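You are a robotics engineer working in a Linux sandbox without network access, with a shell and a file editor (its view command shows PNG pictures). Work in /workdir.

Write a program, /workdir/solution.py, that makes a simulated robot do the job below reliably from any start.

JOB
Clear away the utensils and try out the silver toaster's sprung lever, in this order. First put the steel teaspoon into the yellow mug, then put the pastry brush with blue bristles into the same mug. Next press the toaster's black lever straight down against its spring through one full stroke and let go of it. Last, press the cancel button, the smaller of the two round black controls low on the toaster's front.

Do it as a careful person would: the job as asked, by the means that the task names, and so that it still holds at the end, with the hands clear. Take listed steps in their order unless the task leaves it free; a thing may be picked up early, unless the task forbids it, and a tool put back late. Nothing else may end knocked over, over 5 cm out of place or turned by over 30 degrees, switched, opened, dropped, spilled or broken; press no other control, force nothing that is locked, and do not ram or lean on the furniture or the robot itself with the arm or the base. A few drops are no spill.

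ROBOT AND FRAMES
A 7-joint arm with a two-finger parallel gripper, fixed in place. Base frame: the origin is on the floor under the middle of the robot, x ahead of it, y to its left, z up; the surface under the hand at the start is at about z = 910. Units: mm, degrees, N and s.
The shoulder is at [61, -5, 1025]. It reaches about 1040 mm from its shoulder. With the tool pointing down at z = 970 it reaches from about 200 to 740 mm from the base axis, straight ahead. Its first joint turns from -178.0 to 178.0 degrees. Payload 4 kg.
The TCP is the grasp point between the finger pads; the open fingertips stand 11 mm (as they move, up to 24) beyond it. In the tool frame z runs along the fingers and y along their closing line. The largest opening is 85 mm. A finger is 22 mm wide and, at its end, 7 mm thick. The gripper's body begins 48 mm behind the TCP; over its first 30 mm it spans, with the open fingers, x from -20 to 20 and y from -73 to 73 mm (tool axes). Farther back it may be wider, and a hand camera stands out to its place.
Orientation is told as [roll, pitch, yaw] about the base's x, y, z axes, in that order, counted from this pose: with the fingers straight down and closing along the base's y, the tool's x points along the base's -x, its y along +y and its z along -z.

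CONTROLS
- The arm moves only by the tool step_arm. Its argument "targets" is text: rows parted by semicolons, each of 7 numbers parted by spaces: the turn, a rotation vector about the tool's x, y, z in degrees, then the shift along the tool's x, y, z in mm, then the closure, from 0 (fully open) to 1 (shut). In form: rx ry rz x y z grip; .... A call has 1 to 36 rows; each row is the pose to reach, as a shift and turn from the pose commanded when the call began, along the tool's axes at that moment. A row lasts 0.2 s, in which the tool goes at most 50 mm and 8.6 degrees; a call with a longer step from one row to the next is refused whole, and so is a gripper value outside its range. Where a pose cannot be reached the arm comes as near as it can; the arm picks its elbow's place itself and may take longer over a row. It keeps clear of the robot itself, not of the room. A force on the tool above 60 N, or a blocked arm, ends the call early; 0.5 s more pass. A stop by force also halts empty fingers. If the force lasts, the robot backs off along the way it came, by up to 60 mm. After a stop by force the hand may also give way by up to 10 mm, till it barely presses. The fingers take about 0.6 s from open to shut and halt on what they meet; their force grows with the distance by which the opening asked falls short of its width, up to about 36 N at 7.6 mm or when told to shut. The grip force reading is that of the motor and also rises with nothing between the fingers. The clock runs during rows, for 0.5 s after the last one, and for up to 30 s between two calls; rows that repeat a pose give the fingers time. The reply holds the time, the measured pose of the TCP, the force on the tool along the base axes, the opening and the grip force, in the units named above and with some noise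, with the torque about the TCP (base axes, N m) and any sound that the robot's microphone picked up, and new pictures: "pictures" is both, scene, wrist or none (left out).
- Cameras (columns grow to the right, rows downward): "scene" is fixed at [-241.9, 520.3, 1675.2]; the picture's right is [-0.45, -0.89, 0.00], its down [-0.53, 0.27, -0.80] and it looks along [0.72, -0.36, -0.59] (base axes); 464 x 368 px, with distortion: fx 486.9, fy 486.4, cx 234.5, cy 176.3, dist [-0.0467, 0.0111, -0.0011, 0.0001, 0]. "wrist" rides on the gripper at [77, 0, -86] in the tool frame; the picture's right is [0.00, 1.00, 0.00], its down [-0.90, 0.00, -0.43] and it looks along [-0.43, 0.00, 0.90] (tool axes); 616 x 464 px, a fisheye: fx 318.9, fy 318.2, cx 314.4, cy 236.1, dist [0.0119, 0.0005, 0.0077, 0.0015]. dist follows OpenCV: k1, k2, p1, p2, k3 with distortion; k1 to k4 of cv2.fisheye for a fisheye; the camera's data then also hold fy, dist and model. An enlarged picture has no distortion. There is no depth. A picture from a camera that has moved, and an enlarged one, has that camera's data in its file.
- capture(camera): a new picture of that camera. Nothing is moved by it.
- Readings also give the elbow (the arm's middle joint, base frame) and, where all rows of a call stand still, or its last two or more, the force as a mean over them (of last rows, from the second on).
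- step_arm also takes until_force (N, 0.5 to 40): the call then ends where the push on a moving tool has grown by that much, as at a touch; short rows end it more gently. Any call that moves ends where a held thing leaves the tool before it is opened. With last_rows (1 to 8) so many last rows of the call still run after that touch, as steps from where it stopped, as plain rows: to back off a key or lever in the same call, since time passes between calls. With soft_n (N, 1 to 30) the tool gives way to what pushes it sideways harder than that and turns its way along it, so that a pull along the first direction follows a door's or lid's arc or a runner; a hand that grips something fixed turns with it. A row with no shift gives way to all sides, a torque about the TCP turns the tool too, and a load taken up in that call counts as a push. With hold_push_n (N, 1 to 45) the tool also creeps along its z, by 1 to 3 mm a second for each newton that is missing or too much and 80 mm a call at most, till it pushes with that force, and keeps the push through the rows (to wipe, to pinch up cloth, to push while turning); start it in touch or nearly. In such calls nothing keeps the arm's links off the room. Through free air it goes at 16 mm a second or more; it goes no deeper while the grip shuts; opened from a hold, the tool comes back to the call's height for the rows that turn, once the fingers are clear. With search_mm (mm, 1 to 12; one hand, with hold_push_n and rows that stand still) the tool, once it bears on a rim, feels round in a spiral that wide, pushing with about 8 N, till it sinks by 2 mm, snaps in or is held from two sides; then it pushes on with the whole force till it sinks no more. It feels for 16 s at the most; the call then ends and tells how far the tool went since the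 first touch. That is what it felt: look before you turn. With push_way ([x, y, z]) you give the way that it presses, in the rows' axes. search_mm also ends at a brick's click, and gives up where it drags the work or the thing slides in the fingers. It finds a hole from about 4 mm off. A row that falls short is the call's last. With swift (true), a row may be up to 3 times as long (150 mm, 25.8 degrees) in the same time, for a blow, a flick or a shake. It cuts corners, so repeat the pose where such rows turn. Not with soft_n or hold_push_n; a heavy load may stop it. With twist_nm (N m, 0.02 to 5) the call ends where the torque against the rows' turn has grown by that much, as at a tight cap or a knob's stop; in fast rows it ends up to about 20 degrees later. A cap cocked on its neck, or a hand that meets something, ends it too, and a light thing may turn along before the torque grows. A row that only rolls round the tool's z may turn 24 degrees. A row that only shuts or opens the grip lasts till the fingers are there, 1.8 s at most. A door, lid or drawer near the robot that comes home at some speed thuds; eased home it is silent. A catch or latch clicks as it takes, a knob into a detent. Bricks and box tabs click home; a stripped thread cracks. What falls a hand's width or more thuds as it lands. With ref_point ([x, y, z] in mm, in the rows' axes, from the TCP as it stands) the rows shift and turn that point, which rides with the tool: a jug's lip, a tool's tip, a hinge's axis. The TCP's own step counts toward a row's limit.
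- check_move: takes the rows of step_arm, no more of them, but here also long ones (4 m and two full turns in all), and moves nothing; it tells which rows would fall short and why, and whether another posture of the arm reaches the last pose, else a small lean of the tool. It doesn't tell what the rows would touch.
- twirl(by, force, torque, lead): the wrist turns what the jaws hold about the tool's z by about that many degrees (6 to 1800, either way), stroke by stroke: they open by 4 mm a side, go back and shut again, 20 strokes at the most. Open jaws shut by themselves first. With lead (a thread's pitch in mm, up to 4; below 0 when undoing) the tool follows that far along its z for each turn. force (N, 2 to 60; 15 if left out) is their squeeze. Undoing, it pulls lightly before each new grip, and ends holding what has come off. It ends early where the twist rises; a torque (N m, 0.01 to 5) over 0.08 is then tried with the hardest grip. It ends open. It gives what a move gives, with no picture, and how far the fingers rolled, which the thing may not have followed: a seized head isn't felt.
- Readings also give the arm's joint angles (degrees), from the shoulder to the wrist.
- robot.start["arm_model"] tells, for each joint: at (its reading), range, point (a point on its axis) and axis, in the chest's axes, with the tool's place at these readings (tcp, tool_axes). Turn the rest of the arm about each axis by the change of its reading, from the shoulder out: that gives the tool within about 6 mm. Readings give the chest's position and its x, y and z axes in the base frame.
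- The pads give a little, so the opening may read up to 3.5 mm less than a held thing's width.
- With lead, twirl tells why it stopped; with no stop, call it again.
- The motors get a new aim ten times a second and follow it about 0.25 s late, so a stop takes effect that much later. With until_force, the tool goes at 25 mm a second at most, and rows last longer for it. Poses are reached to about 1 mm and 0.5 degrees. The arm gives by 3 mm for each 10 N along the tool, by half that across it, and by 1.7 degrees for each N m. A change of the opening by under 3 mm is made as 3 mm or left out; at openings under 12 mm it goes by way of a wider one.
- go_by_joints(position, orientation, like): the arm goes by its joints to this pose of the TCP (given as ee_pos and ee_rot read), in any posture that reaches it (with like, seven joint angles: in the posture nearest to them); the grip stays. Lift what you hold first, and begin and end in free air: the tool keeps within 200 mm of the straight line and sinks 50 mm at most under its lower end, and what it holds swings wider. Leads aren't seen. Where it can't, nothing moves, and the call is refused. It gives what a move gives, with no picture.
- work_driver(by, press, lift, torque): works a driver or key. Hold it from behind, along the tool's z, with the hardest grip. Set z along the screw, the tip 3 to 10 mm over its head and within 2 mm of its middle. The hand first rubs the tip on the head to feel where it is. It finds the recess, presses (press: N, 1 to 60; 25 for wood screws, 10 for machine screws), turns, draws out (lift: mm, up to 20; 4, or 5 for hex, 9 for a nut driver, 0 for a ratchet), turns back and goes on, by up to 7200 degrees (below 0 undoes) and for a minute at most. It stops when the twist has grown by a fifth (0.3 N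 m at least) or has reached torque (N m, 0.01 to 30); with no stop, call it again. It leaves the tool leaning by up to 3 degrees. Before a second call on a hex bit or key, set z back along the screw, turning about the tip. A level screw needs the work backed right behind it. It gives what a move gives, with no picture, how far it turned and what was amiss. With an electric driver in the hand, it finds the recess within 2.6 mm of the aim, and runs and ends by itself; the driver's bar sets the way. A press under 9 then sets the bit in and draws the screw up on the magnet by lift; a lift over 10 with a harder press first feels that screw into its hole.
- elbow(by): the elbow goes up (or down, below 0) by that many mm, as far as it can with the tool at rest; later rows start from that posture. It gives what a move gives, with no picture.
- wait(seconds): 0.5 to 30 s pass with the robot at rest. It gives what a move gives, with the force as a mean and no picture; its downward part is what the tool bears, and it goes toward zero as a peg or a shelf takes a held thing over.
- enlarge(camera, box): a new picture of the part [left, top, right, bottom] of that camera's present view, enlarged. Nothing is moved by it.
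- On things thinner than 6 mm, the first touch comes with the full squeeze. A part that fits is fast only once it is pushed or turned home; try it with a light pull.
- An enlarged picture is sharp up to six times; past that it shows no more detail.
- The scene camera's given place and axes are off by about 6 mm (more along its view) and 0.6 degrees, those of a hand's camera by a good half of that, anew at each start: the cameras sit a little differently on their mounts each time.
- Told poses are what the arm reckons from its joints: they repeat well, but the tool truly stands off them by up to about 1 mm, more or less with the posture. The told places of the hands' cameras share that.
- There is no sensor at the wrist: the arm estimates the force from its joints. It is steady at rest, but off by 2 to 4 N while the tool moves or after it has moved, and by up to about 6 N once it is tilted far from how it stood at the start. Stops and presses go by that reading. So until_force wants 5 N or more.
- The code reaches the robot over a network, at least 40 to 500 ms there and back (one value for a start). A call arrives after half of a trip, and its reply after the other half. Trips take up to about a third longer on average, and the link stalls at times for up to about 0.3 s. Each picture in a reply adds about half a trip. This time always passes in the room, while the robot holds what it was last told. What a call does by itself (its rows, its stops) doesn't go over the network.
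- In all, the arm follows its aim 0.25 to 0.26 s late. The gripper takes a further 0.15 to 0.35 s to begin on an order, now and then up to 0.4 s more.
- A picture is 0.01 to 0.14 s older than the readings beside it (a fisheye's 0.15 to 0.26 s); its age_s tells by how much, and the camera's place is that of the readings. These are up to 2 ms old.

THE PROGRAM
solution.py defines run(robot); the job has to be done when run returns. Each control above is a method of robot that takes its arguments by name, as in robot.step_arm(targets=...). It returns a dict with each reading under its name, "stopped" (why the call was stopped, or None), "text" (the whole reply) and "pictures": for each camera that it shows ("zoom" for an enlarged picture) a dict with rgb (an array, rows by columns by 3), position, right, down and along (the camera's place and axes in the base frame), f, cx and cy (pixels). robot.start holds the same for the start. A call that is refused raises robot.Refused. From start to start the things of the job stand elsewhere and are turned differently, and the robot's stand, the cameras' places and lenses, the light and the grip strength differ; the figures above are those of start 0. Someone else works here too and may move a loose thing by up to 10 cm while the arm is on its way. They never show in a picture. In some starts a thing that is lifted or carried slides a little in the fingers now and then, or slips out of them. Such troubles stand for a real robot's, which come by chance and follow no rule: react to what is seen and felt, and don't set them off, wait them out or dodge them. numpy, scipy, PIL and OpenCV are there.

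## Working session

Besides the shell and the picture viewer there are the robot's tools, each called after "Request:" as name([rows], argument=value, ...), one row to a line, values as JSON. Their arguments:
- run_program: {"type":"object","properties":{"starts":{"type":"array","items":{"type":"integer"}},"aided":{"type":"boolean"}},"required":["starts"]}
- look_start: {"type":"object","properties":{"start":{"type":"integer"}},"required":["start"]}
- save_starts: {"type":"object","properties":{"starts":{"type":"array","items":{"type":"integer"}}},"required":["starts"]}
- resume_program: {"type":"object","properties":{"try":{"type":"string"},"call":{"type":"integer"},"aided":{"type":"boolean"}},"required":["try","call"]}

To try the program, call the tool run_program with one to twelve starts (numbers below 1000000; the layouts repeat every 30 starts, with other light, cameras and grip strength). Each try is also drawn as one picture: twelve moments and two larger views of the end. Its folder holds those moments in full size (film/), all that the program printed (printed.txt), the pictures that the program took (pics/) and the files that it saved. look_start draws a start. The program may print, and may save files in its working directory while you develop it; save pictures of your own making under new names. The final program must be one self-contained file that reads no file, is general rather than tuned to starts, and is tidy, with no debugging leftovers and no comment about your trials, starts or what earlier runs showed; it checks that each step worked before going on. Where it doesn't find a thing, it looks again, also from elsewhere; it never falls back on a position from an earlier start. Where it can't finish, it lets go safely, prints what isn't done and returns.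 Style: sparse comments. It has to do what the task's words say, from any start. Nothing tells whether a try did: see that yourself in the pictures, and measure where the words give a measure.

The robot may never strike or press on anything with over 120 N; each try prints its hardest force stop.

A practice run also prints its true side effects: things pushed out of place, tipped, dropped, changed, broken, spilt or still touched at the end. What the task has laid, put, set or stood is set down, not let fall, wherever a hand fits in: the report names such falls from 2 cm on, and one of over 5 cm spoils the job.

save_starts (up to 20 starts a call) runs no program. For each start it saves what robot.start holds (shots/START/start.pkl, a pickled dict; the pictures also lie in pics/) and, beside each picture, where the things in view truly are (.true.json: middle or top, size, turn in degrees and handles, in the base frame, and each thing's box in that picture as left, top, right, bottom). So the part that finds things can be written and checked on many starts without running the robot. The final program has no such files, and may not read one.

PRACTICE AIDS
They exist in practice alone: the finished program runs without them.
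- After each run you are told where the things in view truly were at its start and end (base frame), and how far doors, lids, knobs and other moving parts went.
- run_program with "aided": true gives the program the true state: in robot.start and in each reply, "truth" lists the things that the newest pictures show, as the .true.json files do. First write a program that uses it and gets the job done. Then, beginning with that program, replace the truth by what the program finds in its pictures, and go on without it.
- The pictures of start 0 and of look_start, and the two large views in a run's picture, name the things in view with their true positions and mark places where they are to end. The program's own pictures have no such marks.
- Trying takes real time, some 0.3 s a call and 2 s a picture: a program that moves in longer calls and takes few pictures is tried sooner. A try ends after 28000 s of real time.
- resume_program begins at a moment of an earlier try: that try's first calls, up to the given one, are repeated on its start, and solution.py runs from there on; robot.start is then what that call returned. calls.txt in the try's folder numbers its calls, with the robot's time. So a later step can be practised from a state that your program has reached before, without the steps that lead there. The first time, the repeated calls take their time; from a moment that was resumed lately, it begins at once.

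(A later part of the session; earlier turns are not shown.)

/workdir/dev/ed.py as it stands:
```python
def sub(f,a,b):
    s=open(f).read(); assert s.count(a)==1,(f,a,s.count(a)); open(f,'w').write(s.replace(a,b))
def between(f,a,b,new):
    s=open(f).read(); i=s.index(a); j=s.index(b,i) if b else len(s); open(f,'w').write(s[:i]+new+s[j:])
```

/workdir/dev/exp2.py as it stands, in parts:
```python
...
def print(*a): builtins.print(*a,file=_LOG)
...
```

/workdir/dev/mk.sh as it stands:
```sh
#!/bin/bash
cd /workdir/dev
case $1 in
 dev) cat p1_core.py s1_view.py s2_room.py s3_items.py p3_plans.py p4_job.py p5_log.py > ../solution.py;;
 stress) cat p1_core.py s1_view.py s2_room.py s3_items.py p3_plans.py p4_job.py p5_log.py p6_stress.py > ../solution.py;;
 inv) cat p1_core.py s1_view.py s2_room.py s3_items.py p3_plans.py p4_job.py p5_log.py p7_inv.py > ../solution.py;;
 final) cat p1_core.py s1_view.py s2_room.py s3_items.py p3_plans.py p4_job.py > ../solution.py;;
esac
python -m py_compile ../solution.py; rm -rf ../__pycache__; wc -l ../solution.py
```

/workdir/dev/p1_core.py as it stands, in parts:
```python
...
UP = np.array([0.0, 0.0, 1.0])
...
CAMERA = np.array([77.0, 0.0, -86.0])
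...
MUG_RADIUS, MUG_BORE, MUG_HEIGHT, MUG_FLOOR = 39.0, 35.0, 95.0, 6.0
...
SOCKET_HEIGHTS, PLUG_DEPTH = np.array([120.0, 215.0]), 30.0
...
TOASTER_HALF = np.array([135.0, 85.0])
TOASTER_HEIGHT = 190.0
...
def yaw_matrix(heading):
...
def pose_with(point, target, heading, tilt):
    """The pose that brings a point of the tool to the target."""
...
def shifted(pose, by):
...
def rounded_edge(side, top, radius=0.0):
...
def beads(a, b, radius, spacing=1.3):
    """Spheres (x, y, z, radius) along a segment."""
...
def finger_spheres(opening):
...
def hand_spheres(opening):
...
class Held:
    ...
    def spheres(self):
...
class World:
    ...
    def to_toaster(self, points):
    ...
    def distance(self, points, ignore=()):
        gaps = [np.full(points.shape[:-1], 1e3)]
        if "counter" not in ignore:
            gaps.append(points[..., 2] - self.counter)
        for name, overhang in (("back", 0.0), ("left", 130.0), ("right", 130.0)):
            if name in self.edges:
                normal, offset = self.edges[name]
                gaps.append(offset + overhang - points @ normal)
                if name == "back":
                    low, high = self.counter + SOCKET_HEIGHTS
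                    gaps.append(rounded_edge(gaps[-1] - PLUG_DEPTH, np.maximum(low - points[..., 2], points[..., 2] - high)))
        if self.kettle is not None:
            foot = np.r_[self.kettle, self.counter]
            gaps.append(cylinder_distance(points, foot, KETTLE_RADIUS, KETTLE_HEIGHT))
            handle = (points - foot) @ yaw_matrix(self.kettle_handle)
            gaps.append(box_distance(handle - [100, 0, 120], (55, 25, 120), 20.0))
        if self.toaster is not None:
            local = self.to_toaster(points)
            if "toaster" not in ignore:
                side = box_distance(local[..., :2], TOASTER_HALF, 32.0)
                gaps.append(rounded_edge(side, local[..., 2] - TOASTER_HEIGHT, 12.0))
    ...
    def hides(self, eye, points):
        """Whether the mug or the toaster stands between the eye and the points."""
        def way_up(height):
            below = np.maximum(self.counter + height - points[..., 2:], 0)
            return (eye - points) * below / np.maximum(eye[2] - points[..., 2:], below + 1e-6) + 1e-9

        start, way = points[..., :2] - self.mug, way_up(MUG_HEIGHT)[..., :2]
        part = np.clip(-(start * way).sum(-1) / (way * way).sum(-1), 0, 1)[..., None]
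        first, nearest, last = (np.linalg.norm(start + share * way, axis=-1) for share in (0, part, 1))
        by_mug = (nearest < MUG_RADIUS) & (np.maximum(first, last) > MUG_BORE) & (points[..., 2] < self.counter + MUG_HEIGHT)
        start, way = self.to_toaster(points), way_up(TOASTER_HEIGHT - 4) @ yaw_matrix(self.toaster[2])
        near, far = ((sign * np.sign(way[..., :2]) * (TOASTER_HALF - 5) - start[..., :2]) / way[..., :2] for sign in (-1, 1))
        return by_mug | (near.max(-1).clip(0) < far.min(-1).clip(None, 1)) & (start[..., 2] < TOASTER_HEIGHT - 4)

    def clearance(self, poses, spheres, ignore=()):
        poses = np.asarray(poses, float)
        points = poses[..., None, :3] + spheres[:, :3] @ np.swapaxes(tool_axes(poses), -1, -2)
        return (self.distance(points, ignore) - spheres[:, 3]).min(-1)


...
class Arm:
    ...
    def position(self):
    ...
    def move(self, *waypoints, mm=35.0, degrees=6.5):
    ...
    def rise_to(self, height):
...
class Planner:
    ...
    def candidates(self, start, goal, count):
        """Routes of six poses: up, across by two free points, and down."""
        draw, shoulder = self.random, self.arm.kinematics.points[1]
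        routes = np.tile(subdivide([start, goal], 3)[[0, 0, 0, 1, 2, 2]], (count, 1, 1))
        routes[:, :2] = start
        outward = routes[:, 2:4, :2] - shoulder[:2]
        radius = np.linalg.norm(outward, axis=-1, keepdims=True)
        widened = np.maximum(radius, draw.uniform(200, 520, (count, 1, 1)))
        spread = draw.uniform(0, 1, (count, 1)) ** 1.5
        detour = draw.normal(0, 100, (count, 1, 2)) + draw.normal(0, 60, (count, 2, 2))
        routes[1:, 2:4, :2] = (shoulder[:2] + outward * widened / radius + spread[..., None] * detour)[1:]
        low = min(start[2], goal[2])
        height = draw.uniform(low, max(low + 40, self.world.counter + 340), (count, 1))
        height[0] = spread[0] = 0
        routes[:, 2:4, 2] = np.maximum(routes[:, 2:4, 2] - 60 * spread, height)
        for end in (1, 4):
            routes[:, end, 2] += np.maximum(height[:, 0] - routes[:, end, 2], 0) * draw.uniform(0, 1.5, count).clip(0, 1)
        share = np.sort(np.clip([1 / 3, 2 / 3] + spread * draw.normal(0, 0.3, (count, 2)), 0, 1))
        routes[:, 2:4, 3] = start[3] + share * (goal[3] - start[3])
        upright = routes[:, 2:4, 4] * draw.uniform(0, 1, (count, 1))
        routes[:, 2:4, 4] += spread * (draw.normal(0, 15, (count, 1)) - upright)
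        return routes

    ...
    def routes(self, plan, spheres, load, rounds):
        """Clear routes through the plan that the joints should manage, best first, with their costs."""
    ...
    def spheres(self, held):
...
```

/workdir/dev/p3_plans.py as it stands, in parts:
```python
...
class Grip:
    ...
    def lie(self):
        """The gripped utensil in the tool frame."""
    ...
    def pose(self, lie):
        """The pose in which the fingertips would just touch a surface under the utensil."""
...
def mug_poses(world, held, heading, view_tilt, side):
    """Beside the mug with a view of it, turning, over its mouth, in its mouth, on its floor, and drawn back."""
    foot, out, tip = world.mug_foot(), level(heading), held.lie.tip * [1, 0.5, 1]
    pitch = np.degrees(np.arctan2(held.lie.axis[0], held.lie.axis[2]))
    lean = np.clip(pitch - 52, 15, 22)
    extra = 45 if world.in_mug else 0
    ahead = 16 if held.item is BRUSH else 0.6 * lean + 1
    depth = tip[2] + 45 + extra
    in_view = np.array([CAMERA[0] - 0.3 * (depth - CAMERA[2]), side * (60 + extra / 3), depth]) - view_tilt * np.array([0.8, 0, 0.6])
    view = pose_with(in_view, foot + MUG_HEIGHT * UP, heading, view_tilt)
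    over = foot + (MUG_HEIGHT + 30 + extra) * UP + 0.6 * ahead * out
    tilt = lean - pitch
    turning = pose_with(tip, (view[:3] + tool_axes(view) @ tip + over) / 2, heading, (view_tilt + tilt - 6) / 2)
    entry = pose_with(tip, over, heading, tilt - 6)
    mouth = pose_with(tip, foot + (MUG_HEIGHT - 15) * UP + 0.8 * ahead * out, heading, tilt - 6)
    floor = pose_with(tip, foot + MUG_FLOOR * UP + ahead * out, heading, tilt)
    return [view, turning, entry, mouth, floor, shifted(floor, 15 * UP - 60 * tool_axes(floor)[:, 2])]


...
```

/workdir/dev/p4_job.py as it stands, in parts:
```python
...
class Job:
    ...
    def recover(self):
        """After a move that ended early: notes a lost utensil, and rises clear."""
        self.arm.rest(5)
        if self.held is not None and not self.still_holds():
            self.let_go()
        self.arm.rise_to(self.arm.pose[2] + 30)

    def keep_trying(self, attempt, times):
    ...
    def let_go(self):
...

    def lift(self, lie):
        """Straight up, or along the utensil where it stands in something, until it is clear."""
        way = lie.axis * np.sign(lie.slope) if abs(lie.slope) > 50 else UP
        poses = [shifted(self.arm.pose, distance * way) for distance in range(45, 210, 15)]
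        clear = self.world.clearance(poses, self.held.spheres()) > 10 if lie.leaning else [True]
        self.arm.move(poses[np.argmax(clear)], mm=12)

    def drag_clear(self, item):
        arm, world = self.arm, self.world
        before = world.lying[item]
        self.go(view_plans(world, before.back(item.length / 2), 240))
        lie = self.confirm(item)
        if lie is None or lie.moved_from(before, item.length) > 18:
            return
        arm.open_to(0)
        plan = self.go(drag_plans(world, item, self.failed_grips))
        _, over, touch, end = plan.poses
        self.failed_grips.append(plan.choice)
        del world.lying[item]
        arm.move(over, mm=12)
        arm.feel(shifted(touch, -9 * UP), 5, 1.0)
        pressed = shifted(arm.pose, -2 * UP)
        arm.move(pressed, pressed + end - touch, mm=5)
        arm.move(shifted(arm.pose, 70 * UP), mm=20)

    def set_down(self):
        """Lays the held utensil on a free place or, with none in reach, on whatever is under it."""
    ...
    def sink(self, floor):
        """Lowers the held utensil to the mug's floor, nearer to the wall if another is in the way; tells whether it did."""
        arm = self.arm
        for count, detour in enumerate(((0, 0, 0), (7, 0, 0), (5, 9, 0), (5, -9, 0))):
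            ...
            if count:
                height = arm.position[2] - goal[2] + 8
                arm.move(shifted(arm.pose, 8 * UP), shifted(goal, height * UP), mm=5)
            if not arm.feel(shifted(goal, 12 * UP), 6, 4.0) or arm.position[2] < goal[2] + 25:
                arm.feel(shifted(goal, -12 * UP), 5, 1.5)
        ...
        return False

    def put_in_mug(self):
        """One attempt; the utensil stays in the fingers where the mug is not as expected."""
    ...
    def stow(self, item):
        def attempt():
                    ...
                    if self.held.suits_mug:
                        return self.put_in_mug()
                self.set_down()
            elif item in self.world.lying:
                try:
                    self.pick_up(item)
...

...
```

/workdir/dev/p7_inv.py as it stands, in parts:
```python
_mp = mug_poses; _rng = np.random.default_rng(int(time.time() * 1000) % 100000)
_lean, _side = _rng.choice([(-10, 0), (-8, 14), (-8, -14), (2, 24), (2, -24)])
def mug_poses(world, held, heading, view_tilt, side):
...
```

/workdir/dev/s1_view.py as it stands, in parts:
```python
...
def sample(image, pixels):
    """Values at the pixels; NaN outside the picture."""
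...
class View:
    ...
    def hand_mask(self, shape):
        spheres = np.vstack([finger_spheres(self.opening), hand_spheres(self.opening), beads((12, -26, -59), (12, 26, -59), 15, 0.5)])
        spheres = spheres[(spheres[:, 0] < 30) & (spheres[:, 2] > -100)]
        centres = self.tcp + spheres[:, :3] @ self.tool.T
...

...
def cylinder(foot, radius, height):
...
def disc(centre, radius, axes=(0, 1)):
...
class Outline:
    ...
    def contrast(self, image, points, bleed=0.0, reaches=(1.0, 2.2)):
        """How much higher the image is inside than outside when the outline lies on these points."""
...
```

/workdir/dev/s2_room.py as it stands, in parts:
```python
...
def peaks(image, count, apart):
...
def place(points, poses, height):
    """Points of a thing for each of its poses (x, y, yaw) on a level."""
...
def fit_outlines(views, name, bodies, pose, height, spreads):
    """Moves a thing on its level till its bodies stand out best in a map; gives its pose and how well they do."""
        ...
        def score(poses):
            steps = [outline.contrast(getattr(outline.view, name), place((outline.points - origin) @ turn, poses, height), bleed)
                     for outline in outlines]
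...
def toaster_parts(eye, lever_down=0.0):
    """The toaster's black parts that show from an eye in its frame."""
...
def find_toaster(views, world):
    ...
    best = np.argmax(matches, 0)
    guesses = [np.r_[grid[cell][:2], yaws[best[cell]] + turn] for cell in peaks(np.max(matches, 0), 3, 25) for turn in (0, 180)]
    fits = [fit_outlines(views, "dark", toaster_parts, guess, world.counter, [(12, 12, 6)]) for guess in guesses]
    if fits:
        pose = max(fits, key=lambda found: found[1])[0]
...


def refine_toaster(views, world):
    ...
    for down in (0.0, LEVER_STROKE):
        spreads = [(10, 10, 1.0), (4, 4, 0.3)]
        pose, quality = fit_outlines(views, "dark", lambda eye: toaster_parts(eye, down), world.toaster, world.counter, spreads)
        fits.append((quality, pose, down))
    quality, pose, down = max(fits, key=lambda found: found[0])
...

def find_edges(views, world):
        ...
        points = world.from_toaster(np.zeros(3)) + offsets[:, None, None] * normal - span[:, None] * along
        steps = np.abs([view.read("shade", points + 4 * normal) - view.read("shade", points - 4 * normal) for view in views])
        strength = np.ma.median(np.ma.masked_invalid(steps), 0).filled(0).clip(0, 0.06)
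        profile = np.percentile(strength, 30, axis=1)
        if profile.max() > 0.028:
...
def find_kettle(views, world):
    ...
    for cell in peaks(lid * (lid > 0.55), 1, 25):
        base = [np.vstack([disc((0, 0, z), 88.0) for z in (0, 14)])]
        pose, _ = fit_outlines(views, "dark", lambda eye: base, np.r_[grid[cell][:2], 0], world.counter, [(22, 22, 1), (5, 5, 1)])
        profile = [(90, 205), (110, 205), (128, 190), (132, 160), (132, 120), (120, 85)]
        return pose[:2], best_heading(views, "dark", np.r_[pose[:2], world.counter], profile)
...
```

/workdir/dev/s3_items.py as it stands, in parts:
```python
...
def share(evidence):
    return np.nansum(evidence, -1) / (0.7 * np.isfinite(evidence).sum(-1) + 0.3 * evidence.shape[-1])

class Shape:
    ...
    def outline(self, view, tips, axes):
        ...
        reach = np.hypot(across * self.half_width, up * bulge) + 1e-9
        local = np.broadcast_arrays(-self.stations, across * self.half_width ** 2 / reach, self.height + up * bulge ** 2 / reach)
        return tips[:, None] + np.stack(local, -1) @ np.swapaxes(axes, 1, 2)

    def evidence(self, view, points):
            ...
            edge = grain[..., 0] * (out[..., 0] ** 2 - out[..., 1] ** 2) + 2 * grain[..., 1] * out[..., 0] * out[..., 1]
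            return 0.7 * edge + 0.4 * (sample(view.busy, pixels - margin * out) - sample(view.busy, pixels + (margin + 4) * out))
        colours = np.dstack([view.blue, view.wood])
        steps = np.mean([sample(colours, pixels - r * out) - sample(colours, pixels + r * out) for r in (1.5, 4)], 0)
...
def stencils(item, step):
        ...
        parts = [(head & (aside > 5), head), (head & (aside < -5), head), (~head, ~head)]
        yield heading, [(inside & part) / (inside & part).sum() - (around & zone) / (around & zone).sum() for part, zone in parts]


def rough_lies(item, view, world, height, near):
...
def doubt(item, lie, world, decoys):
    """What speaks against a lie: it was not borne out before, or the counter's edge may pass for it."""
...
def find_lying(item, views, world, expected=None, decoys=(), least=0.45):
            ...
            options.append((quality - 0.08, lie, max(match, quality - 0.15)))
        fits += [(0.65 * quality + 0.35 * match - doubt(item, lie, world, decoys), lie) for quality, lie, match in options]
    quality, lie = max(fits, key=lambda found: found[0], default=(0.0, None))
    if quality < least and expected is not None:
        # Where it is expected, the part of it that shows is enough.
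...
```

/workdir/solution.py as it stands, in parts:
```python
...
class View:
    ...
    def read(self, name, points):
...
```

```bash
cd /workdir; awk '/look 23 /{c=1} c' runs/025_start62/log.txt | grep -v hyp | cut -c1-420 | head -36; python dev/vw.py 3 0.7 025_start62:24,25,26,27,28,29
```

```text
  look 23 pick_up t=190.4 w=16.4 tea=[626.0, 52.0, 977.0],54.0,122 mug=[646.0, 40.0, 957.0],-87.0,0 held c=[20.0, 1.0, 35.0] h=[-15.0, 1.0, 19.0] tilt=1 z=[1142.0, 1156.0]
  find_held  -> Lie([113.2, -1.1, 74.8] yaw -0.3 z 0.41) q=0.59 [0.1s]
> put_in_mug 
  reach  -> Plan(3.6 (210, -25, 1)) t=200.6 [632.9, -34.2, 1177.7] [-150, -25, 0] F=[1, 0, 0] w=16.4 q=[0, 22, 22, 61, -27, 81, -131]   [0.8s]
  look 24 put_in_mug t=201.8 w=16.4 tea=[626.0, 52.0, 977.0],54.0,122 mug=[646.0, 40.0, 957.0],-87.0,0 held c=[18.0, 0.0, 39.0] h=[-15.0, -0.0, 17.0] tilt=59 z=[1043.0, 1226.0]
  find_held  -> Lie([102.2, -0.7, 96.2] yaw -0.4 z 0.57) q=0.64 [0.1s]
  find_mug  -> ([647.4, 59.8], -125.00, 0.63) q=0.63 [0.1s]
  look 25 put_in_mug t=205.6 w=16.4 tea=[626.0, 52.0, 977.0],54.0,122 mug=[646.0, 40.0, 957.0],-87.0,0 held c=[17.0, -0.0, 39.0] h=[-15.0, -1.0, 17.0] tilt=80 z=[1078.0, 1283.0]
  find_held  -> Lie([103.0, -1.2, 95.9] yaw -0.7 z 0.57) q=0.65 [0.1s]
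  feel 6 5.00 -> False t=211.1 [636.3, 53.3, 1130.5] [-150, -47, 0] F=[3, -1, 1] w=16.4 q=[3, 12, 14, 96, -47, 44, -113]   [0.0s]
  feel 6 4.00 -> True t=214.0 [642.3, 56.9, 1098.2] [-150, -43, 0] F=[2, 0, 2] w=16.4 q=[4, 15, 14, 96, -45, 43, -115]  stopped in row 11: the force on the tool changed b [0.0s]
  short [641.5, 56.8, 1106.2, -37.1, -42.2, 0.2] t=218.4 [640.9, 56.3, 1105.7] [-74, -42, 0] F=[2, -1, 0] w=16.4 q=[-16, 57, -21, 19, -25, 117, -81]   elbow [398.1, -103.1, 1254.1] he arm can: row 17 (row 17: joint 6 at its end (1 is at the shoulder); short by 0.0 mm and 4.0 degrees) joints allow a turn about the tool's z of: [90.0, -260.0] chest position: [-0.2, 0.0, 1025.0] chest axes: [[1.0, 0.0, 0.0], [0.0, 1.0, 
  put_in_mug raised Interrupted the arm fell short
> recover 
  short [640.9, 56.3, 1135.7, -74.0, -42.5, 0.0] t=221.8 [638.7, 57.3, 1119.6] [-74, -43, 1] F=[1, 0, -2] w=16.4 q=[-19, 60, -53, 17, 1, 117, -88]   elbow [399.1, -125.0, 1240.1] he arm can: row 2 (row 2: joint 6 at its end (1 is at the shoulder); short by 16.0 mm and 0.0 degrees) joints allow a turn about the tool's z of: [90.0, -270.0] chest position: [-0.2, 0.0, 1025.0] chest axes: [[1.0, 0.0, 0.0], [0.0, 1.0, 0.0
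> put_in_mug 
  reach  -> Plan(3.6 (150, -25, 1)) t=232.3 [546.7, 30.1, 1193.6] [-210, -25, 0] F=[2, 1, -2] w=16.4 q=[-123, -46, -63, 72, -52, 96, -172]   [0.9s]
  look 26 put_in_mug t=233.4 w=16.4 tea=[654.0, 47.0, 977.0],149.0,107 mug=[646.0, 40.0, 957.0],-86.0,0 held c=[17.0, -1.0, 39.0] h=[-15.0, -1.0, 19.0] tilt=59 z=[1059.0, 1242.0]
  find_held  -> Lie([101.7, -1.3, 99.0] yaw -0.9 z 0.58) q=0.65 [0.1s]
  find_mug  -> ([646.3, 57.3], 170.00, 0.50) q=0.50 [0.1s]
  look 27 put_in_mug t=237.1 w=16.4 tea=[654.0, 47.0, 977.0],149.0,107 mug=[646.0, 40.0, 957.0],-86.0,0 held c=[17.0, -0.0, 40.0] h=[-15.0, -1.0, 18.0] tilt=80 z=[1080.0, 1285.0]
  find_held  -> Lie([101.8, -1.2, 99.1] yaw -0.8 z 0.58) q=0.63 [0.1s]
  feel 6 5.00 -> False t=242.8 [636.3, 65.0, 1131.7] [-210, -45, 0] F=[2, -1, -2] w=16.4 q=[-120, -70, -52, 87, -76, 82, -170]   [0.0s]
  feel 6 4.00 -> True t=245.8 [642.1, 61.5, 1097.2] [-210, -42, 0] F=[2, -1, -2] w=16.4 q=[-122, -70, -56, 88, -76, 82, -170]  stopped in row 11: the force on the tool changed b [0.0s]
  short [640.8, 62.4, 1105.2, 27.9, -40.3, 0.0] t=251.3 [640.3, 63.1, 1104.4] [-93, -41, 0] F=[2, 0, 1] w=16.4 q=[-175, -49, -120, 50, -79, 118, -68]   elbow [377.1, 43.0, 1297.8]  arm can: row 1 (row 1: joint 1, 6 at its end (1 is at the shoulder); short by 1.0 mm and 5.0 degrees) joints allow a turn about the tool's z of: [100.0, -240.0] chest position: [-0.2, 0.0, 1025.0] chest axes: [[1.0, 0.0, 0.0], [0.0, 1.0, 0
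  put_in_mug raised Interrupted the arm fell short
> recover 
  short [640.3, 63.1, 1134.4, -92.8, -41.1, 0.2] t=253.9 [640.3, 64.5, 1111.2] [-93, -41, 0] F=[2, -1, 0] w=16.4 q=[-176, -48, -122, 49, -78, 118, -69]   elbow [373.9, 40.1, 1303.0]  arm can: row 1 (row 1: joint 1, 6 at its end (1 is at the shoulder); short by 8.0 mm and 0.0 degrees) joints allow a turn about the tool's z of: [100.0, -240.0] chest position: [-0.2, 0.0, 1025.0] chest axes: [[1.0, 0.0, 0.0], [0.0, 1.0,
> put_in_mug 
  reach  -> Plan(3.3 (160, -25, 1)) t=263.3 [551.8, 12.4, 1195.7] [-200, -25, 0] F=[2, -1, -2] w=16.4 q=[-125, -43, -65, 74, -54, 95, -160]   [0.9s]
  look 28 put_in_mug t=264.3 w=16.4 tea=[623.0, 42.0, 976.0],157.0,117 mug=[611.0, 28.0, 957.0],-90.0,0 held c=[17.0, -1.0, 40.0] h=[-14.0, -0.0, 18.0] tilt=61 z=[1059.0, 1245.0]
  find_held  -> Lie([100.3, -2.6, 101.5] yaw -1.3 z 0.60) q=0.62 [0.1s]
  find_mug  -> ([612.2, 45.6], 170.00, 0.40) q=0.40 [0.1s]
> put_in_mug 
  reach  -> Plan(3.5 (210, -25, 1)) t=271.1 [584.5, -57.3, 1198.0] [-150, -25, 0] F=[2, 0, -1] w=16.4 q=[-162, -26, -112, 63, -49, 96, -113]   [0.8s]
  look 29 put_in_mug t=272.2 w=16.4 tea=[623.0, 42.0, 976.0],157.0,117 mug=[611.0, 28.0, 957.0],-90.0,0 held c=[15.0, 0.0, 42.0] h=[-15.0, -1.0, 18.0] tilt=65 z=[1058.0, 1249.0]
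```

View /workdir/view/a.png

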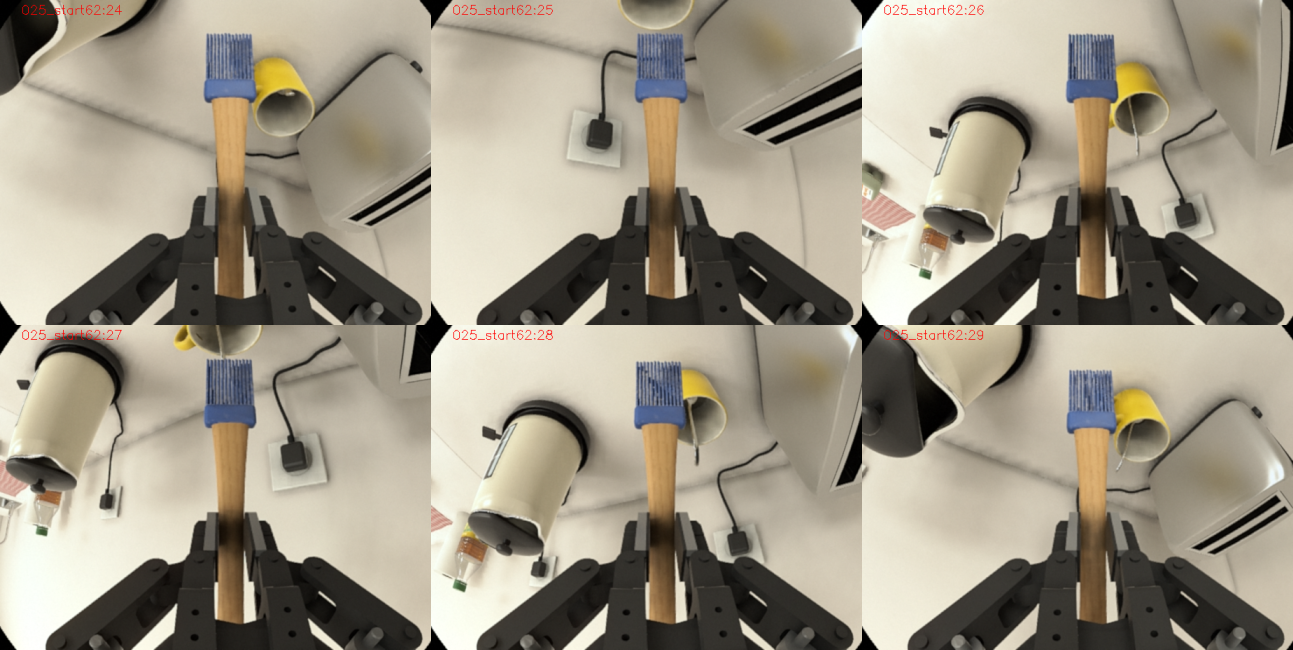

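```bash
cd /workdir/dev; python - <<'E'
from ed import *
f='p4_job.py'
sub(f,"""                height = arm.position[2] - goal[2] + 8
                arm.move(shifted(arm.pose, 8 * UP), shifted(goal, height * UP), mm=5)
""","""                arm.rise_to(arm.position[2] + 8)
                arm.move(shifted(goal, (arm.pose[2] - goal[2]) * UP), mm=3)
""")
sub(f,"""            self.let_go()
        self.arm.rise_to(self.arm.pose[2] + 30)
""","""            self.let_go()
        self.arm.rise_to(self.arm.pose[2] + (30 if self.held is None else self.way_out(UP)))
""")
between(f,"    def lift(self, lie):","    def drag_clear",'''    def way_out(self, way):
        """How far the hand has to go one way for the held utensil to be clear of everything."""
        distances = np.arange(45, 210, 15)
        poses = [shifted(self.arm.pose, distance * way) for distance in distances]
        return distances[np.argmax(self.world.clearance(poses, self.held.spheres()) > 10)]

    def lift(self, lie):
        """Straight up, or along the utensil where it stands in something."""
        way = lie.axis * np.sign(lie.slope) if abs(lie.slope) > 50 else UP
        self.arm.move(shifted(self.arm.pose, (self.way_out(way) if lie.leaning else 45) * way), mm=12)

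''')
sub('p7_inv.py',"_rng.choice([(-10, 0), (-8, 14), (-8, -14), (2, 24), (2, -24)])","_rng.choice([(-10, 0), (-12, 0), (-8, 14), (-8, -14)])")
E
cd ..; dev/mk.sh inv
```

```text
2043 ../solution.py
```

Request:
run_program(starts=[62,67,68,69], aided=true)

```text
start 62: the program ran to its end; ended at 271 s after 121 calls; force stops 0; side effects: none; picture: runs/026_start62/film.png
truly, at the start (base frame, mm): teaspoon middle [402.0, 478.0, 917.0], turned -1.0 degrees; mug middle [646.0, 40.0, 957.0], turned -87.0 degrees; pastry brush middle [570.0, 250.0, 1105.0], turned 0.0 degrees; toaster lever middle [571.0, 250.0, 1036.0], slid to -0.0 (shut 0.0, open 76.0); toaster browning dial middle [462.0, 220.0, 948.0], turned to 100.0 degrees (shut 0.0, open 250.0); toaster middle [602.0, 250.0, 1005.0], turned -90.0 degrees; toaster plug middle [838.0, 70.0, 1080.0], turned -90.0 degrees
truly, at the end (base frame, mm): teaspoon middle [645.0, 59.0, 978.0], turned -144.0 degrees; mug middle [643.0, 41.0, 957.0], turned -87.0 degrees; pastry brush middle [668.0, 79.0, 1011.0], turned -140.0 degrees; toaster lever middle [571.0, 250.0, 1036.0], slid to -0.0 (shut 0.0, open 76.0); toaster middle [602.0, 250.0, 1005.0], turned -90.0 degrees; toaster browning dial middle [462.0, 220.0, 948.0], turned to 100.0 degrees (shut 0.0, open 250.0); toaster plug middle [838.0, 70.0, 1080.0], turned -90.0 degrees; toaster cord middle [799.0, 126.0, 943.0]; kettle lid middle [608.0, -236.0, 1125.0], turned to -0.0 degrees (shut 0.0, open 82.0)
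truly, parts that move: toaster lever slides from 0 (shut) to 76 (open) mm: -0 at the start, -0 to -0 on the way, -0 at the end; toaster browning dial turns from 0 (shut) to 250 (open) degrees: 100 at the start, 100 to 100 on the way, 100 at the end; kettle lid turns from 0 (shut) to 82 (open) degrees: -0 at the start, -0 to -0 on the way, -0 at the end; kettle switch turns from 0 (shut) to 14 (open) degrees: 0 at the start, 0 to 0 on the way, 0 at the end; toaster cancel button slides from 0 (shut) to 2 (open) mm: -0 at the start, -0 to -0 on the way, -0 at the end

start 67: the program ran to its end; ended at 226 s after 92 calls; force stops 0; side effects: none; picture: runs/026_start67/film.png
truly, at the start (base frame, mm): teaspoon middle [689.0, 478.0, 917.0], turned -22.0 degrees; mug middle [376.0, -136.0, 957.0], turned 154.0 degrees; pastry brush middle [620.0, 250.0, 1105.0], turned 0.0 degrees; toaster lever middle [621.0, 250.0, 1036.0], slid to -0.0 (shut 0.0, open 76.0); toaster cancel button middle [515.0, 280.0, 948.0], slid to -0.0 (shut 0.0, open 2.0); toaster browning dial middle [512.0, 220.0, 948.0], turned to 100.0 degrees (shut 0.0, open 250.0); toaster middle [652.0, 250.0, 1005.0], turned -90.0 degrees; kettle lid middle [658.0, -236.0, 1125.0], turned to -0.0 degrees (shut 0.0, open 82.0)
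truly, at the end (base frame, mm): teaspoon middle [397.0, -127.0, 977.0], turned -65.0 degrees; mug middle [376.0, -136.0, 957.0], turned 154.0 degrees; pastry brush middle [419.0, -127.0, 1009.0], turned -140.0 degrees; toaster lever middle [621.0, 250.0, 1036.0], slid to -0.0 (shut 0.0, open 76.0); toaster cancel button middle [515.0, 280.0, 948.0], slid to -0.0 (shut 0.0, open 2.0); toaster browning dial middle [512.0, 220.0, 948.0], turned to 100.0 degrees (shut 0.0, open 250.0); kettle lid middle [658.0, -236.0, 1125.0], turned to -0.0 degrees (shut 0.0, open 82.0); kettle middle [662.0, -263.0, 1024.0], turned -80.0 degrees; kettle switch middle [571.0, -304.0, 948.0], turned to 0.0 degrees (shut 0.0, open 14.0); toaster middle [652.0, 250.0, 1005.0], turned -90.0 degrees; kettle base middle [657.0, -232.0, 921.0], turned -80.0 degrees
truly, parts that move: toaster lever slides from 0 (shut) to 76 (open) mm: -0 at the start, -0 to -0 on the way, -0 at the end; toaster cancel button slides from 0 (shut) to 2 (open) mm: -0 at the start, -0 to -0 on the way, -0 at the end; toaster browning dial turns from 0 (shut) to 250 (open) degrees: 100 at the start, 100 to 100 on the way, 100 at the end; kettle lid turns from 0 (shut) to 82 (open) degrees: -0 at the start, -0 to -0 on the way, -0 at the end; kettle switch turns from 0 (shut) to 14 (open) degrees: 0 at the start, 0 to 0 on the way, 0 at the end

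start 68: the program ran to its end; ended at 694 s after 318 calls; force stops 0; side effects: none; picture: runs/026_start68/film.png
truly, at the start (base frame, mm): teaspoon middle [340.0, 283.0, 917.0], turned -98.0 degrees; mug middle [383.0, -171.0, 957.0], turned -106.0 degrees; pastry brush middle [620.0, 300.0, 1105.0], turned 0.0 degrees; toaster lever middle [621.0, 300.0, 1036.0], slid to -0.0 (shut 0.0, open 76.0); toaster cancel button middle [515.0, 330.0, 948.0], slid to -0.0 (shut 0.0, open 2.0); toaster browning dial middle [512.0, 270.0, 948.0], turned to 100.0 degrees (shut 0.0, open 250.0); toaster middle [652.0, 300.0, 1005.0], turned -90.0 degrees; kettle lid middle [658.0, -186.0, 1125.0], turned to -0.0 degrees (shut 0.0, open 82.0)
truly, at the end (base frame, mm): teaspoon middle [393.0, -134.0, 978.0], turned -62.0 degrees; mug middle [383.0, -171.0, 957.0], turned -106.0 degrees; pastry brush middle [415.0, -139.0, 1007.0], turned -150.0 degrees; toaster lever middle [621.0, 300.0, 1036.0], slid to -0.0 (shut 0.0, open 76.0); toaster cancel button middle [515.0, 330.0, 948.0], slid to -0.0 (shut 0.0, open 2.0); kettle lid middle [658.0, -186.0, 1125.0], turned to -0.0 degrees (shut 0.0, open 82.0); kettle switch middle [571.0, -254.0, 948.0], turned to 0.0 degrees (shut 0.0, open 14.0); kettle middle [662.0, -213.0, 1024.0], turned -80.0 degrees; kettle base middle [657.0, -182.0, 921.0], turned -80.0 degrees; toaster browning dial middle [512.0, 270.0, 948.0], turned to 100.0 degrees (shut 0.0, open 250.0); toaster middle [652.0, 300.0, 1005.0], turned -90.0 degrees
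truly, parts that move: toaster lever slides from 0 (shut) to 76 (open) mm: -0 at the start, -0 to -0 on the way, -0 at the end; toaster cancel button slides from 0 (shut) to 2 (open) mm: -0 at the start, -0 to -0 on the way, -0 at the end; toaster browning dial turns from 0 (shut) to 250 (open) degrees: 100 at the start, 100 to 100 on the way, 100 at the end; kettle lid turns from 0 (shut) to 82 (open) degrees: -0 at the start, -0 to -0 on the way, -0 at the end; kettle switch turns from 0 (shut) to 14 (open) degrees: 0 at the start, 0 to 0 on the way, 0 at the end

start 69: the program ran to its end; ended at 208 s after 92 calls; force stops 0; side effects: none; picture: runs/026_start69/film.png
truly, at the start (base frame, mm): teaspoon middle [309.0, 220.0, 917.0], turned 139.0 degrees; mug middle [499.0, 25.0, 957.0], turned -30.0 degrees; pastry brush middle [520.0, 250.0, 1105.0], turned 0.0 degrees; toaster lever middle [521.0, 250.0, 1036.0], slid to -0.0 (shut 0.0, open 76.0); toaster cancel button middle [415.0, 280.0, 948.0], slid to -0.0 (shut 0.0, open 2.0); toaster browning dial middle [412.0, 220.0, 948.0], turned to 100.0 degrees (shut 0.0, open 250.0); toaster middle [552.0, 250.0, 1005.0], turned -90.0 degrees
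truly, at the end (base frame, mm): teaspoon middle [477.0, 21.0, 978.0], turned 70.0 degrees; mug middle [499.0, 25.0, 957.0], turned -30.0 degrees; pastry brush middle [485.0, 31.0, 1022.0], turned 139.0 degrees; toaster lever middle [521.0, 250.0, 1036.0], slid to -0.0 (shut 0.0, open 76.0); toaster middle [552.0, 250.0, 1005.0], turned -90.0 degrees; toaster browning dial middle [412.0, 220.0, 948.0], turned to 100.0 degrees (shut 0.0, open 250.0); toaster plug middle [788.0, 70.0, 1080.0], turned -90.0 degrees; toaster cord middle [749.0, 126.0, 943.0]; kettle lid middle [558.0, -236.0, 1125.0], turned to -0.0 degrees (shut 0.0, open 82.0)
truly, parts that move: toaster lever slides from 0 (shut) to 76 (open) mm: -0 at the start, -0 to -0 on the way, -0 at the end; toaster cancel button slides from 0 (shut) to 2 (open) mm: -0 at the start, -0 to -0 on the way, -0 at the end; toaster browning dial turns from 0 (shut) to 250 (open) degrees: 100 at the start, 100 to 100 on the way, 100 at the end; kettle lid turns from 0 (shut) to 82 (open) degrees: -0 at the start, -0 to -0 on the way, -0 at the end; kettle switch turns from 0 (shut) to 14 (open) degrees: 0 at the start, 0 to 0 on the way, 0 at the end
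```

```bash
cd /workdir; python dev/sm.py 026; python dev/ins.py 026
```

```text
026_start62 cpu6  S l.62 l.54  PICK h106t25 l.71 l.67 w=8.4 h.57  MUG h.54 m.66 h.55  SRCH [15:F30S49U47L27]  PICK:b h132t25 l.66 l.58 w=16.8 h.59  MUG h.63 m.64 h.62  MUG h.64 m.63 h.62  MUG h.65 m.63 h.63  SRCH [29:S38U15L13] 
026_start67 cpu7  S l.61 l.58  PICK h106t33o-7 l.62 l.81 w=8.8 h.65  MUG h.56 m.70 h.67  SRCH [15:S27U31L13] [16:S44U44L24]  PICK:b h132t25 l.67 l.61 w=16.8 h.62  MUG h.63 m.78 h.63  SRCH [24:S32U16L9] 
026_start68 cpu7  S l.66 l.55  PICK h106t25 l.60 l.66 w=8.4 h.67  MUG !held_thing_left_the_tool  REC  SRCH [12:F63S4U5L15]  PICK h106t9 l.62 l.62 w=8.4 h.62  MUG noreach !o_clear_way_for_the_hand  SET  PICK h106t17 l.60 l.58 w=8.4 h.55  MUG noreach !o_clear_way_for_the_hand  SET  PICK h106t17 l.69 l.63 w=8.4 h.70  MUG noreach !o_clear_way_for_the_hand  SET  PICK h106t17 l.69 l.60 w=8.4 h.69  MUG noreach !o_clear_way_for_the_hand  SET  PICK h106t17 l.64 l.59 w=8.4 h.66  MUG noreach !o_clear_way_for_the_hand  SET  PICK h106t17 l.68 l.61 w=8.4 h.65  MUG noreach !o_clear_way_for_the_hand  SET  PICK h106t17 l.67 l.61 w=8.4 h.69  MUG noreach !o_clear_way_for_the_hand  SET  PICK h106t17 l.65 l.61 w=8.4 h.68  MUG noreach !o_clear_way_for_the_hand  SET  PICK h106t17 l.66 l.60 w=8.4 !held_thing_left_the_tool  REC  SRCH [40:F60S4U5L15]  PICK h106t17 l.60 l.60 w=8.4 h.70  MUG noreach !o_clear_way_for_the_hand  SET  PICK h106t17 l.64 l.61 w=8.4 !held_thing_left_the_tool  REC  SRCH [47:F60S4U4L24]  PICK h106t17 l.62 l.54  PICK h106t25 l.67 l.75 w=8.4 h.67  MUG h.58 m.75 h.55  SRCH [57:S30U27L19] [58:S44U30L25]  PICK:b h132t25 l.65 l.53 w=16.5 h.58  MUG h.60 m.74 h.60  SRCH [66:S39U15L10] 
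026_start69 cpu6  S l.59 l.61  PICK  UNWIND h106t25o13 l.63 l.66 w=2.8 h.60  MUG h.69 m.85 h.57  SRCH [15:F47S53U46L29]  PICK:b h132t25 l.69 l.63 w=16.3 h.62  MUG h.60 m.86 h.60  SRCH [23:S23U15L10] 
026_start62 13:s0/3 21:b41/5(z984 49.0,109) 24:b40/5(z985 60.0,104) 27:b1/3(z984 -143.0,74)
026_start67 13:s0/3 22:b1/5(z976 -68.0,119)
026_start68 55:s0/3 64:b1/3(z979 -73.0,119)
026_start69 13:s-2/3 21:b4/4(z978 70.0,88)
```

```bash
cd /workdir/dev; python - <<'E'
from ed import *
f='p4_job.py'
sub(f,"""                        return self.put_in_mug()
                self.set_down()
""","""                        return self.put_in_mug()
                self.failed_grips.append(self.held.grip)
                self.set_down()
""")
E
cd ..; dev/mk.sh final; python -m pyflakes solution.py 2>&1 | head; awk 'length>120{print FILENAME": "FNR": "length}' dev/p1_core.py dev/s?_*.py dev/p3_plans.py dev/p4_job.py; python - <<'E'
import ast,re,collections
s=open('/workdir/solution.py').read(); t=ast.parse(s)
names=[n.name for n in ast.walk(t) if isinstance(n,(ast.FunctionDef,ast.ClassDef))]+[x.id for n in t.body if isinstance(n,ast.Assign) for g in n.targets for x in ast.walk(g) if isinstance(x,ast.Name)]+[a.asname or a.name for n in t.body if isinstance(n,(ast.Import,ast.ImportFrom)) for a in n.names]+re.findall(r'self\.(\w+)',s)
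print([n for n in set(names) if len(re.findall(r'\b'+n+r'\b',s))<2], len(s.splitlines()))
E
```

```text
1943 ../solution.py
python3.13: No module named pyflakes
dev/p1_core.py: 302: 125
dev/p1_core.py: 341: 125
dev/p1_core.py: 343: 125
dev/p1_core.py: 615: 121
dev/s1_view.py: 77: 134
dev/s2_room.py: 60: 129
dev/s2_room.py: 92: 128
dev/s2_room.py: 107: 128
dev/s2_room.py: 121: 125
dev/s2_room.py: 143: 130
dev/s3_items.py: 41: 129
dev/s3_items.py: 53: 129
dev/s3_items.py: 119: 130
dev/s3_items.py: 223: 123
dev/p3_plans.py: 127: 133
dev/p4_job.py: 269: 124
[] 1943
```

```bash
cd /workdir/dev; python - <<'E'
from ed import *
f='p1_core.py'
sub(f,"""                    low, high = self.counter + SOCKET_HEIGHTS
                    gaps.append(rounded_edge(gaps[-1] - PLUG_DEPTH, np.maximum(low - points[..., 2], points[..., 2] - high)))
""","""                    low, high = self.counter + SOCKET_HEIGHTS
                    beyond = np.maximum(low - points[..., 2], points[..., 2] - high)
                    gaps.append(rounded_edge(gaps[-1] - PLUG_DEPTH, beyond))
""")
between(f,"        by_mug = (nearest","    def clearance","""        by_mug = (nearest < MUG_RADIUS) & (np.maximum(first, last) > MUG_BORE)
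        start, way = self.to_toaster(points), way_up(TOASTER_HEIGHT - 4) @ yaw_matrix(self.toaster[2])
        faces = np.sign(way[..., :2]) * (TOASTER_HALF - 5)
        near, far = ((sign * faces - start[..., :2]) / way[..., :2] for sign in (-1, 1))
        by_toaster = near.max(-1).clip(0) < far.min(-1).clip(None, 1)
        return by_mug & (start[..., 2] < MUG_HEIGHT) | by_toaster & (start[..., 2] < TOASTER_HEIGHT - 4)

""")
sub(f,"""            routes[:, end, 2] += np.maximum(height[:, 0] - routes[:, end, 2], 0) * draw.uniform(0, 1.5, count).clip(0, 1)
""","""            climb = np.maximum(height[:, 0] - routes[:, end, 2], 0)
            routes[:, end, 2] += climb * draw.uniform(0, 1.5, count).clip(0, 1)
""")
f='s1_view.py'
sub(f,"""        spheres = np.vstack([finger_spheres(self.opening), hand_spheres(self.opening), beads((12, -26, -59), (12, 26, -59), 15, 0.5)])
""","""        palm = beads((12, -26, -59), (12, 26, -59), 15, 0.5)
        spheres = np.vstack([finger_spheres(self.opening), hand_spheres(self.opening), palm])
""")
f='s2_room.py'
between(f,"            steps = [outline.contrast(getattr","            return np.nansum","""            moved = [place((outline.points - origin) @ turn, poses, height) for outline in outlines]
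            steps = [outline.contrast(getattr(outline.view, name), points, bleed)
                     for outline, points in zip(outlines, moved)]
""")
sub(f,"""    guesses = [np.r_[grid[cell][:2], yaws[best[cell]] + turn] for cell in peaks(np.max(matches, 0), 3, 25) for turn in (0, 180)]
""","""    guesses = [np.r_[grid[cell][:2], yaws[best[cell]] + turn]
               for cell, turn in product(peaks(np.max(matches, 0), 3, 25), (0, 180))]
""")
sub(f,"""        spreads = [(10, 10, 1.0), (4, 4, 0.3)]
        pose, quality = fit_outlines(views, "dark", lambda eye: toaster_parts(eye, down), world.toaster, world.counter, spreads)
""","""        parts, spreads = partial(toaster_parts, lever_down=down), [(10, 10, 1.0), (4, 4, 0.3)]
        pose, quality = fit_outlines(views, "dark", parts, world.toaster, world.counter, spreads)
""")
sub(f,"""        steps = np.abs([view.read("shade", points + 4 * normal) - view.read("shade", points - 4 * normal) for view in views])
""","""        steps = np.abs([view.read("shade", points + 4 * normal) - view.read("shade", points - 4 * normal)
                        for view in views])
""")
between(f,"        base = [np.vstack([disc((0, 0, z), 88.0)","        profile = [(90","""        base, guess = [cylinder(np.zeros(3), 88.0, 14.0)], np.r_[grid[cell][:2], 0]
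        pose, _ = fit_outlines(views, "dark", lambda eye: base, guess, world.counter, [(22, 22, 1), (5, 5, 1)])
""")
f='s3_items.py'
between(f,"        local = np.broadcast_arrays(-self","        return tips[:, None] + np.stack","""        aside, above = across * self.half_width ** 2 / reach, self.height + up * bulge ** 2 / reach
        local = np.broadcast_arrays(-self.stations, aside, above)
""")
between(f,"            return 0.7 * edge + 0.4","        colours =","""            inside, outside = sample(view.busy, pixels - margin * out), sample(view.busy, pixels + (margin + 4) * out)
            return 0.7 * edge + 0.4 * (inside - outside)
""")
sub(f,"""        yield heading, [(inside & part) / (inside & part).sum() - (around & zone) / (around & zone).sum() for part, zone in parts]
""","""        yield heading, [(inside & part) / (inside & part).sum() - (around & zone) / (around & zone).sum()
                        for part, zone in parts]
""")
sub(f,"""        fits += [(0.65 * quality + 0.35 * match - doubt(item, lie, world, decoys), lie) for quality, lie, match in options]
""","""        fits += [(0.65 * quality + 0.35 * match - doubt(item, lie, world, decoys), lie)
                 for quality, lie, match in options]
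""")
f='p3_plans.py'
between(f,"    in_view = np.array([CAMERA","    view = pose_with(in_view","""    in_view = np.array([CAMERA[0] - 0.3 * (depth - CAMERA[2]), side * (60 + extra / 3), depth])
    in_view -= view_tilt * np.array([0.8, 0, 0.6])
""")
f='p4_job.py'
sub(f,'"""Lowers the held utensil to the mug\'s floor, nearer to the wall if another is in the way; tells whether it did."""','"""Whether the held utensil gets down to the mug\'s floor; it sidesteps another that is in the way."""')
E
cd ..; dev/mk.sh dev; awk 'length>120{print FILENAME": "FNR": "length}' dev/p1_core.py dev/s?_*.py dev/p3_plans.py dev/p4_job.py; mkdir -p dev/old3; cp dev/p[134]_*.py dev/s?_*.py dev/old3/
```

```text
2045 ../solution.py
```

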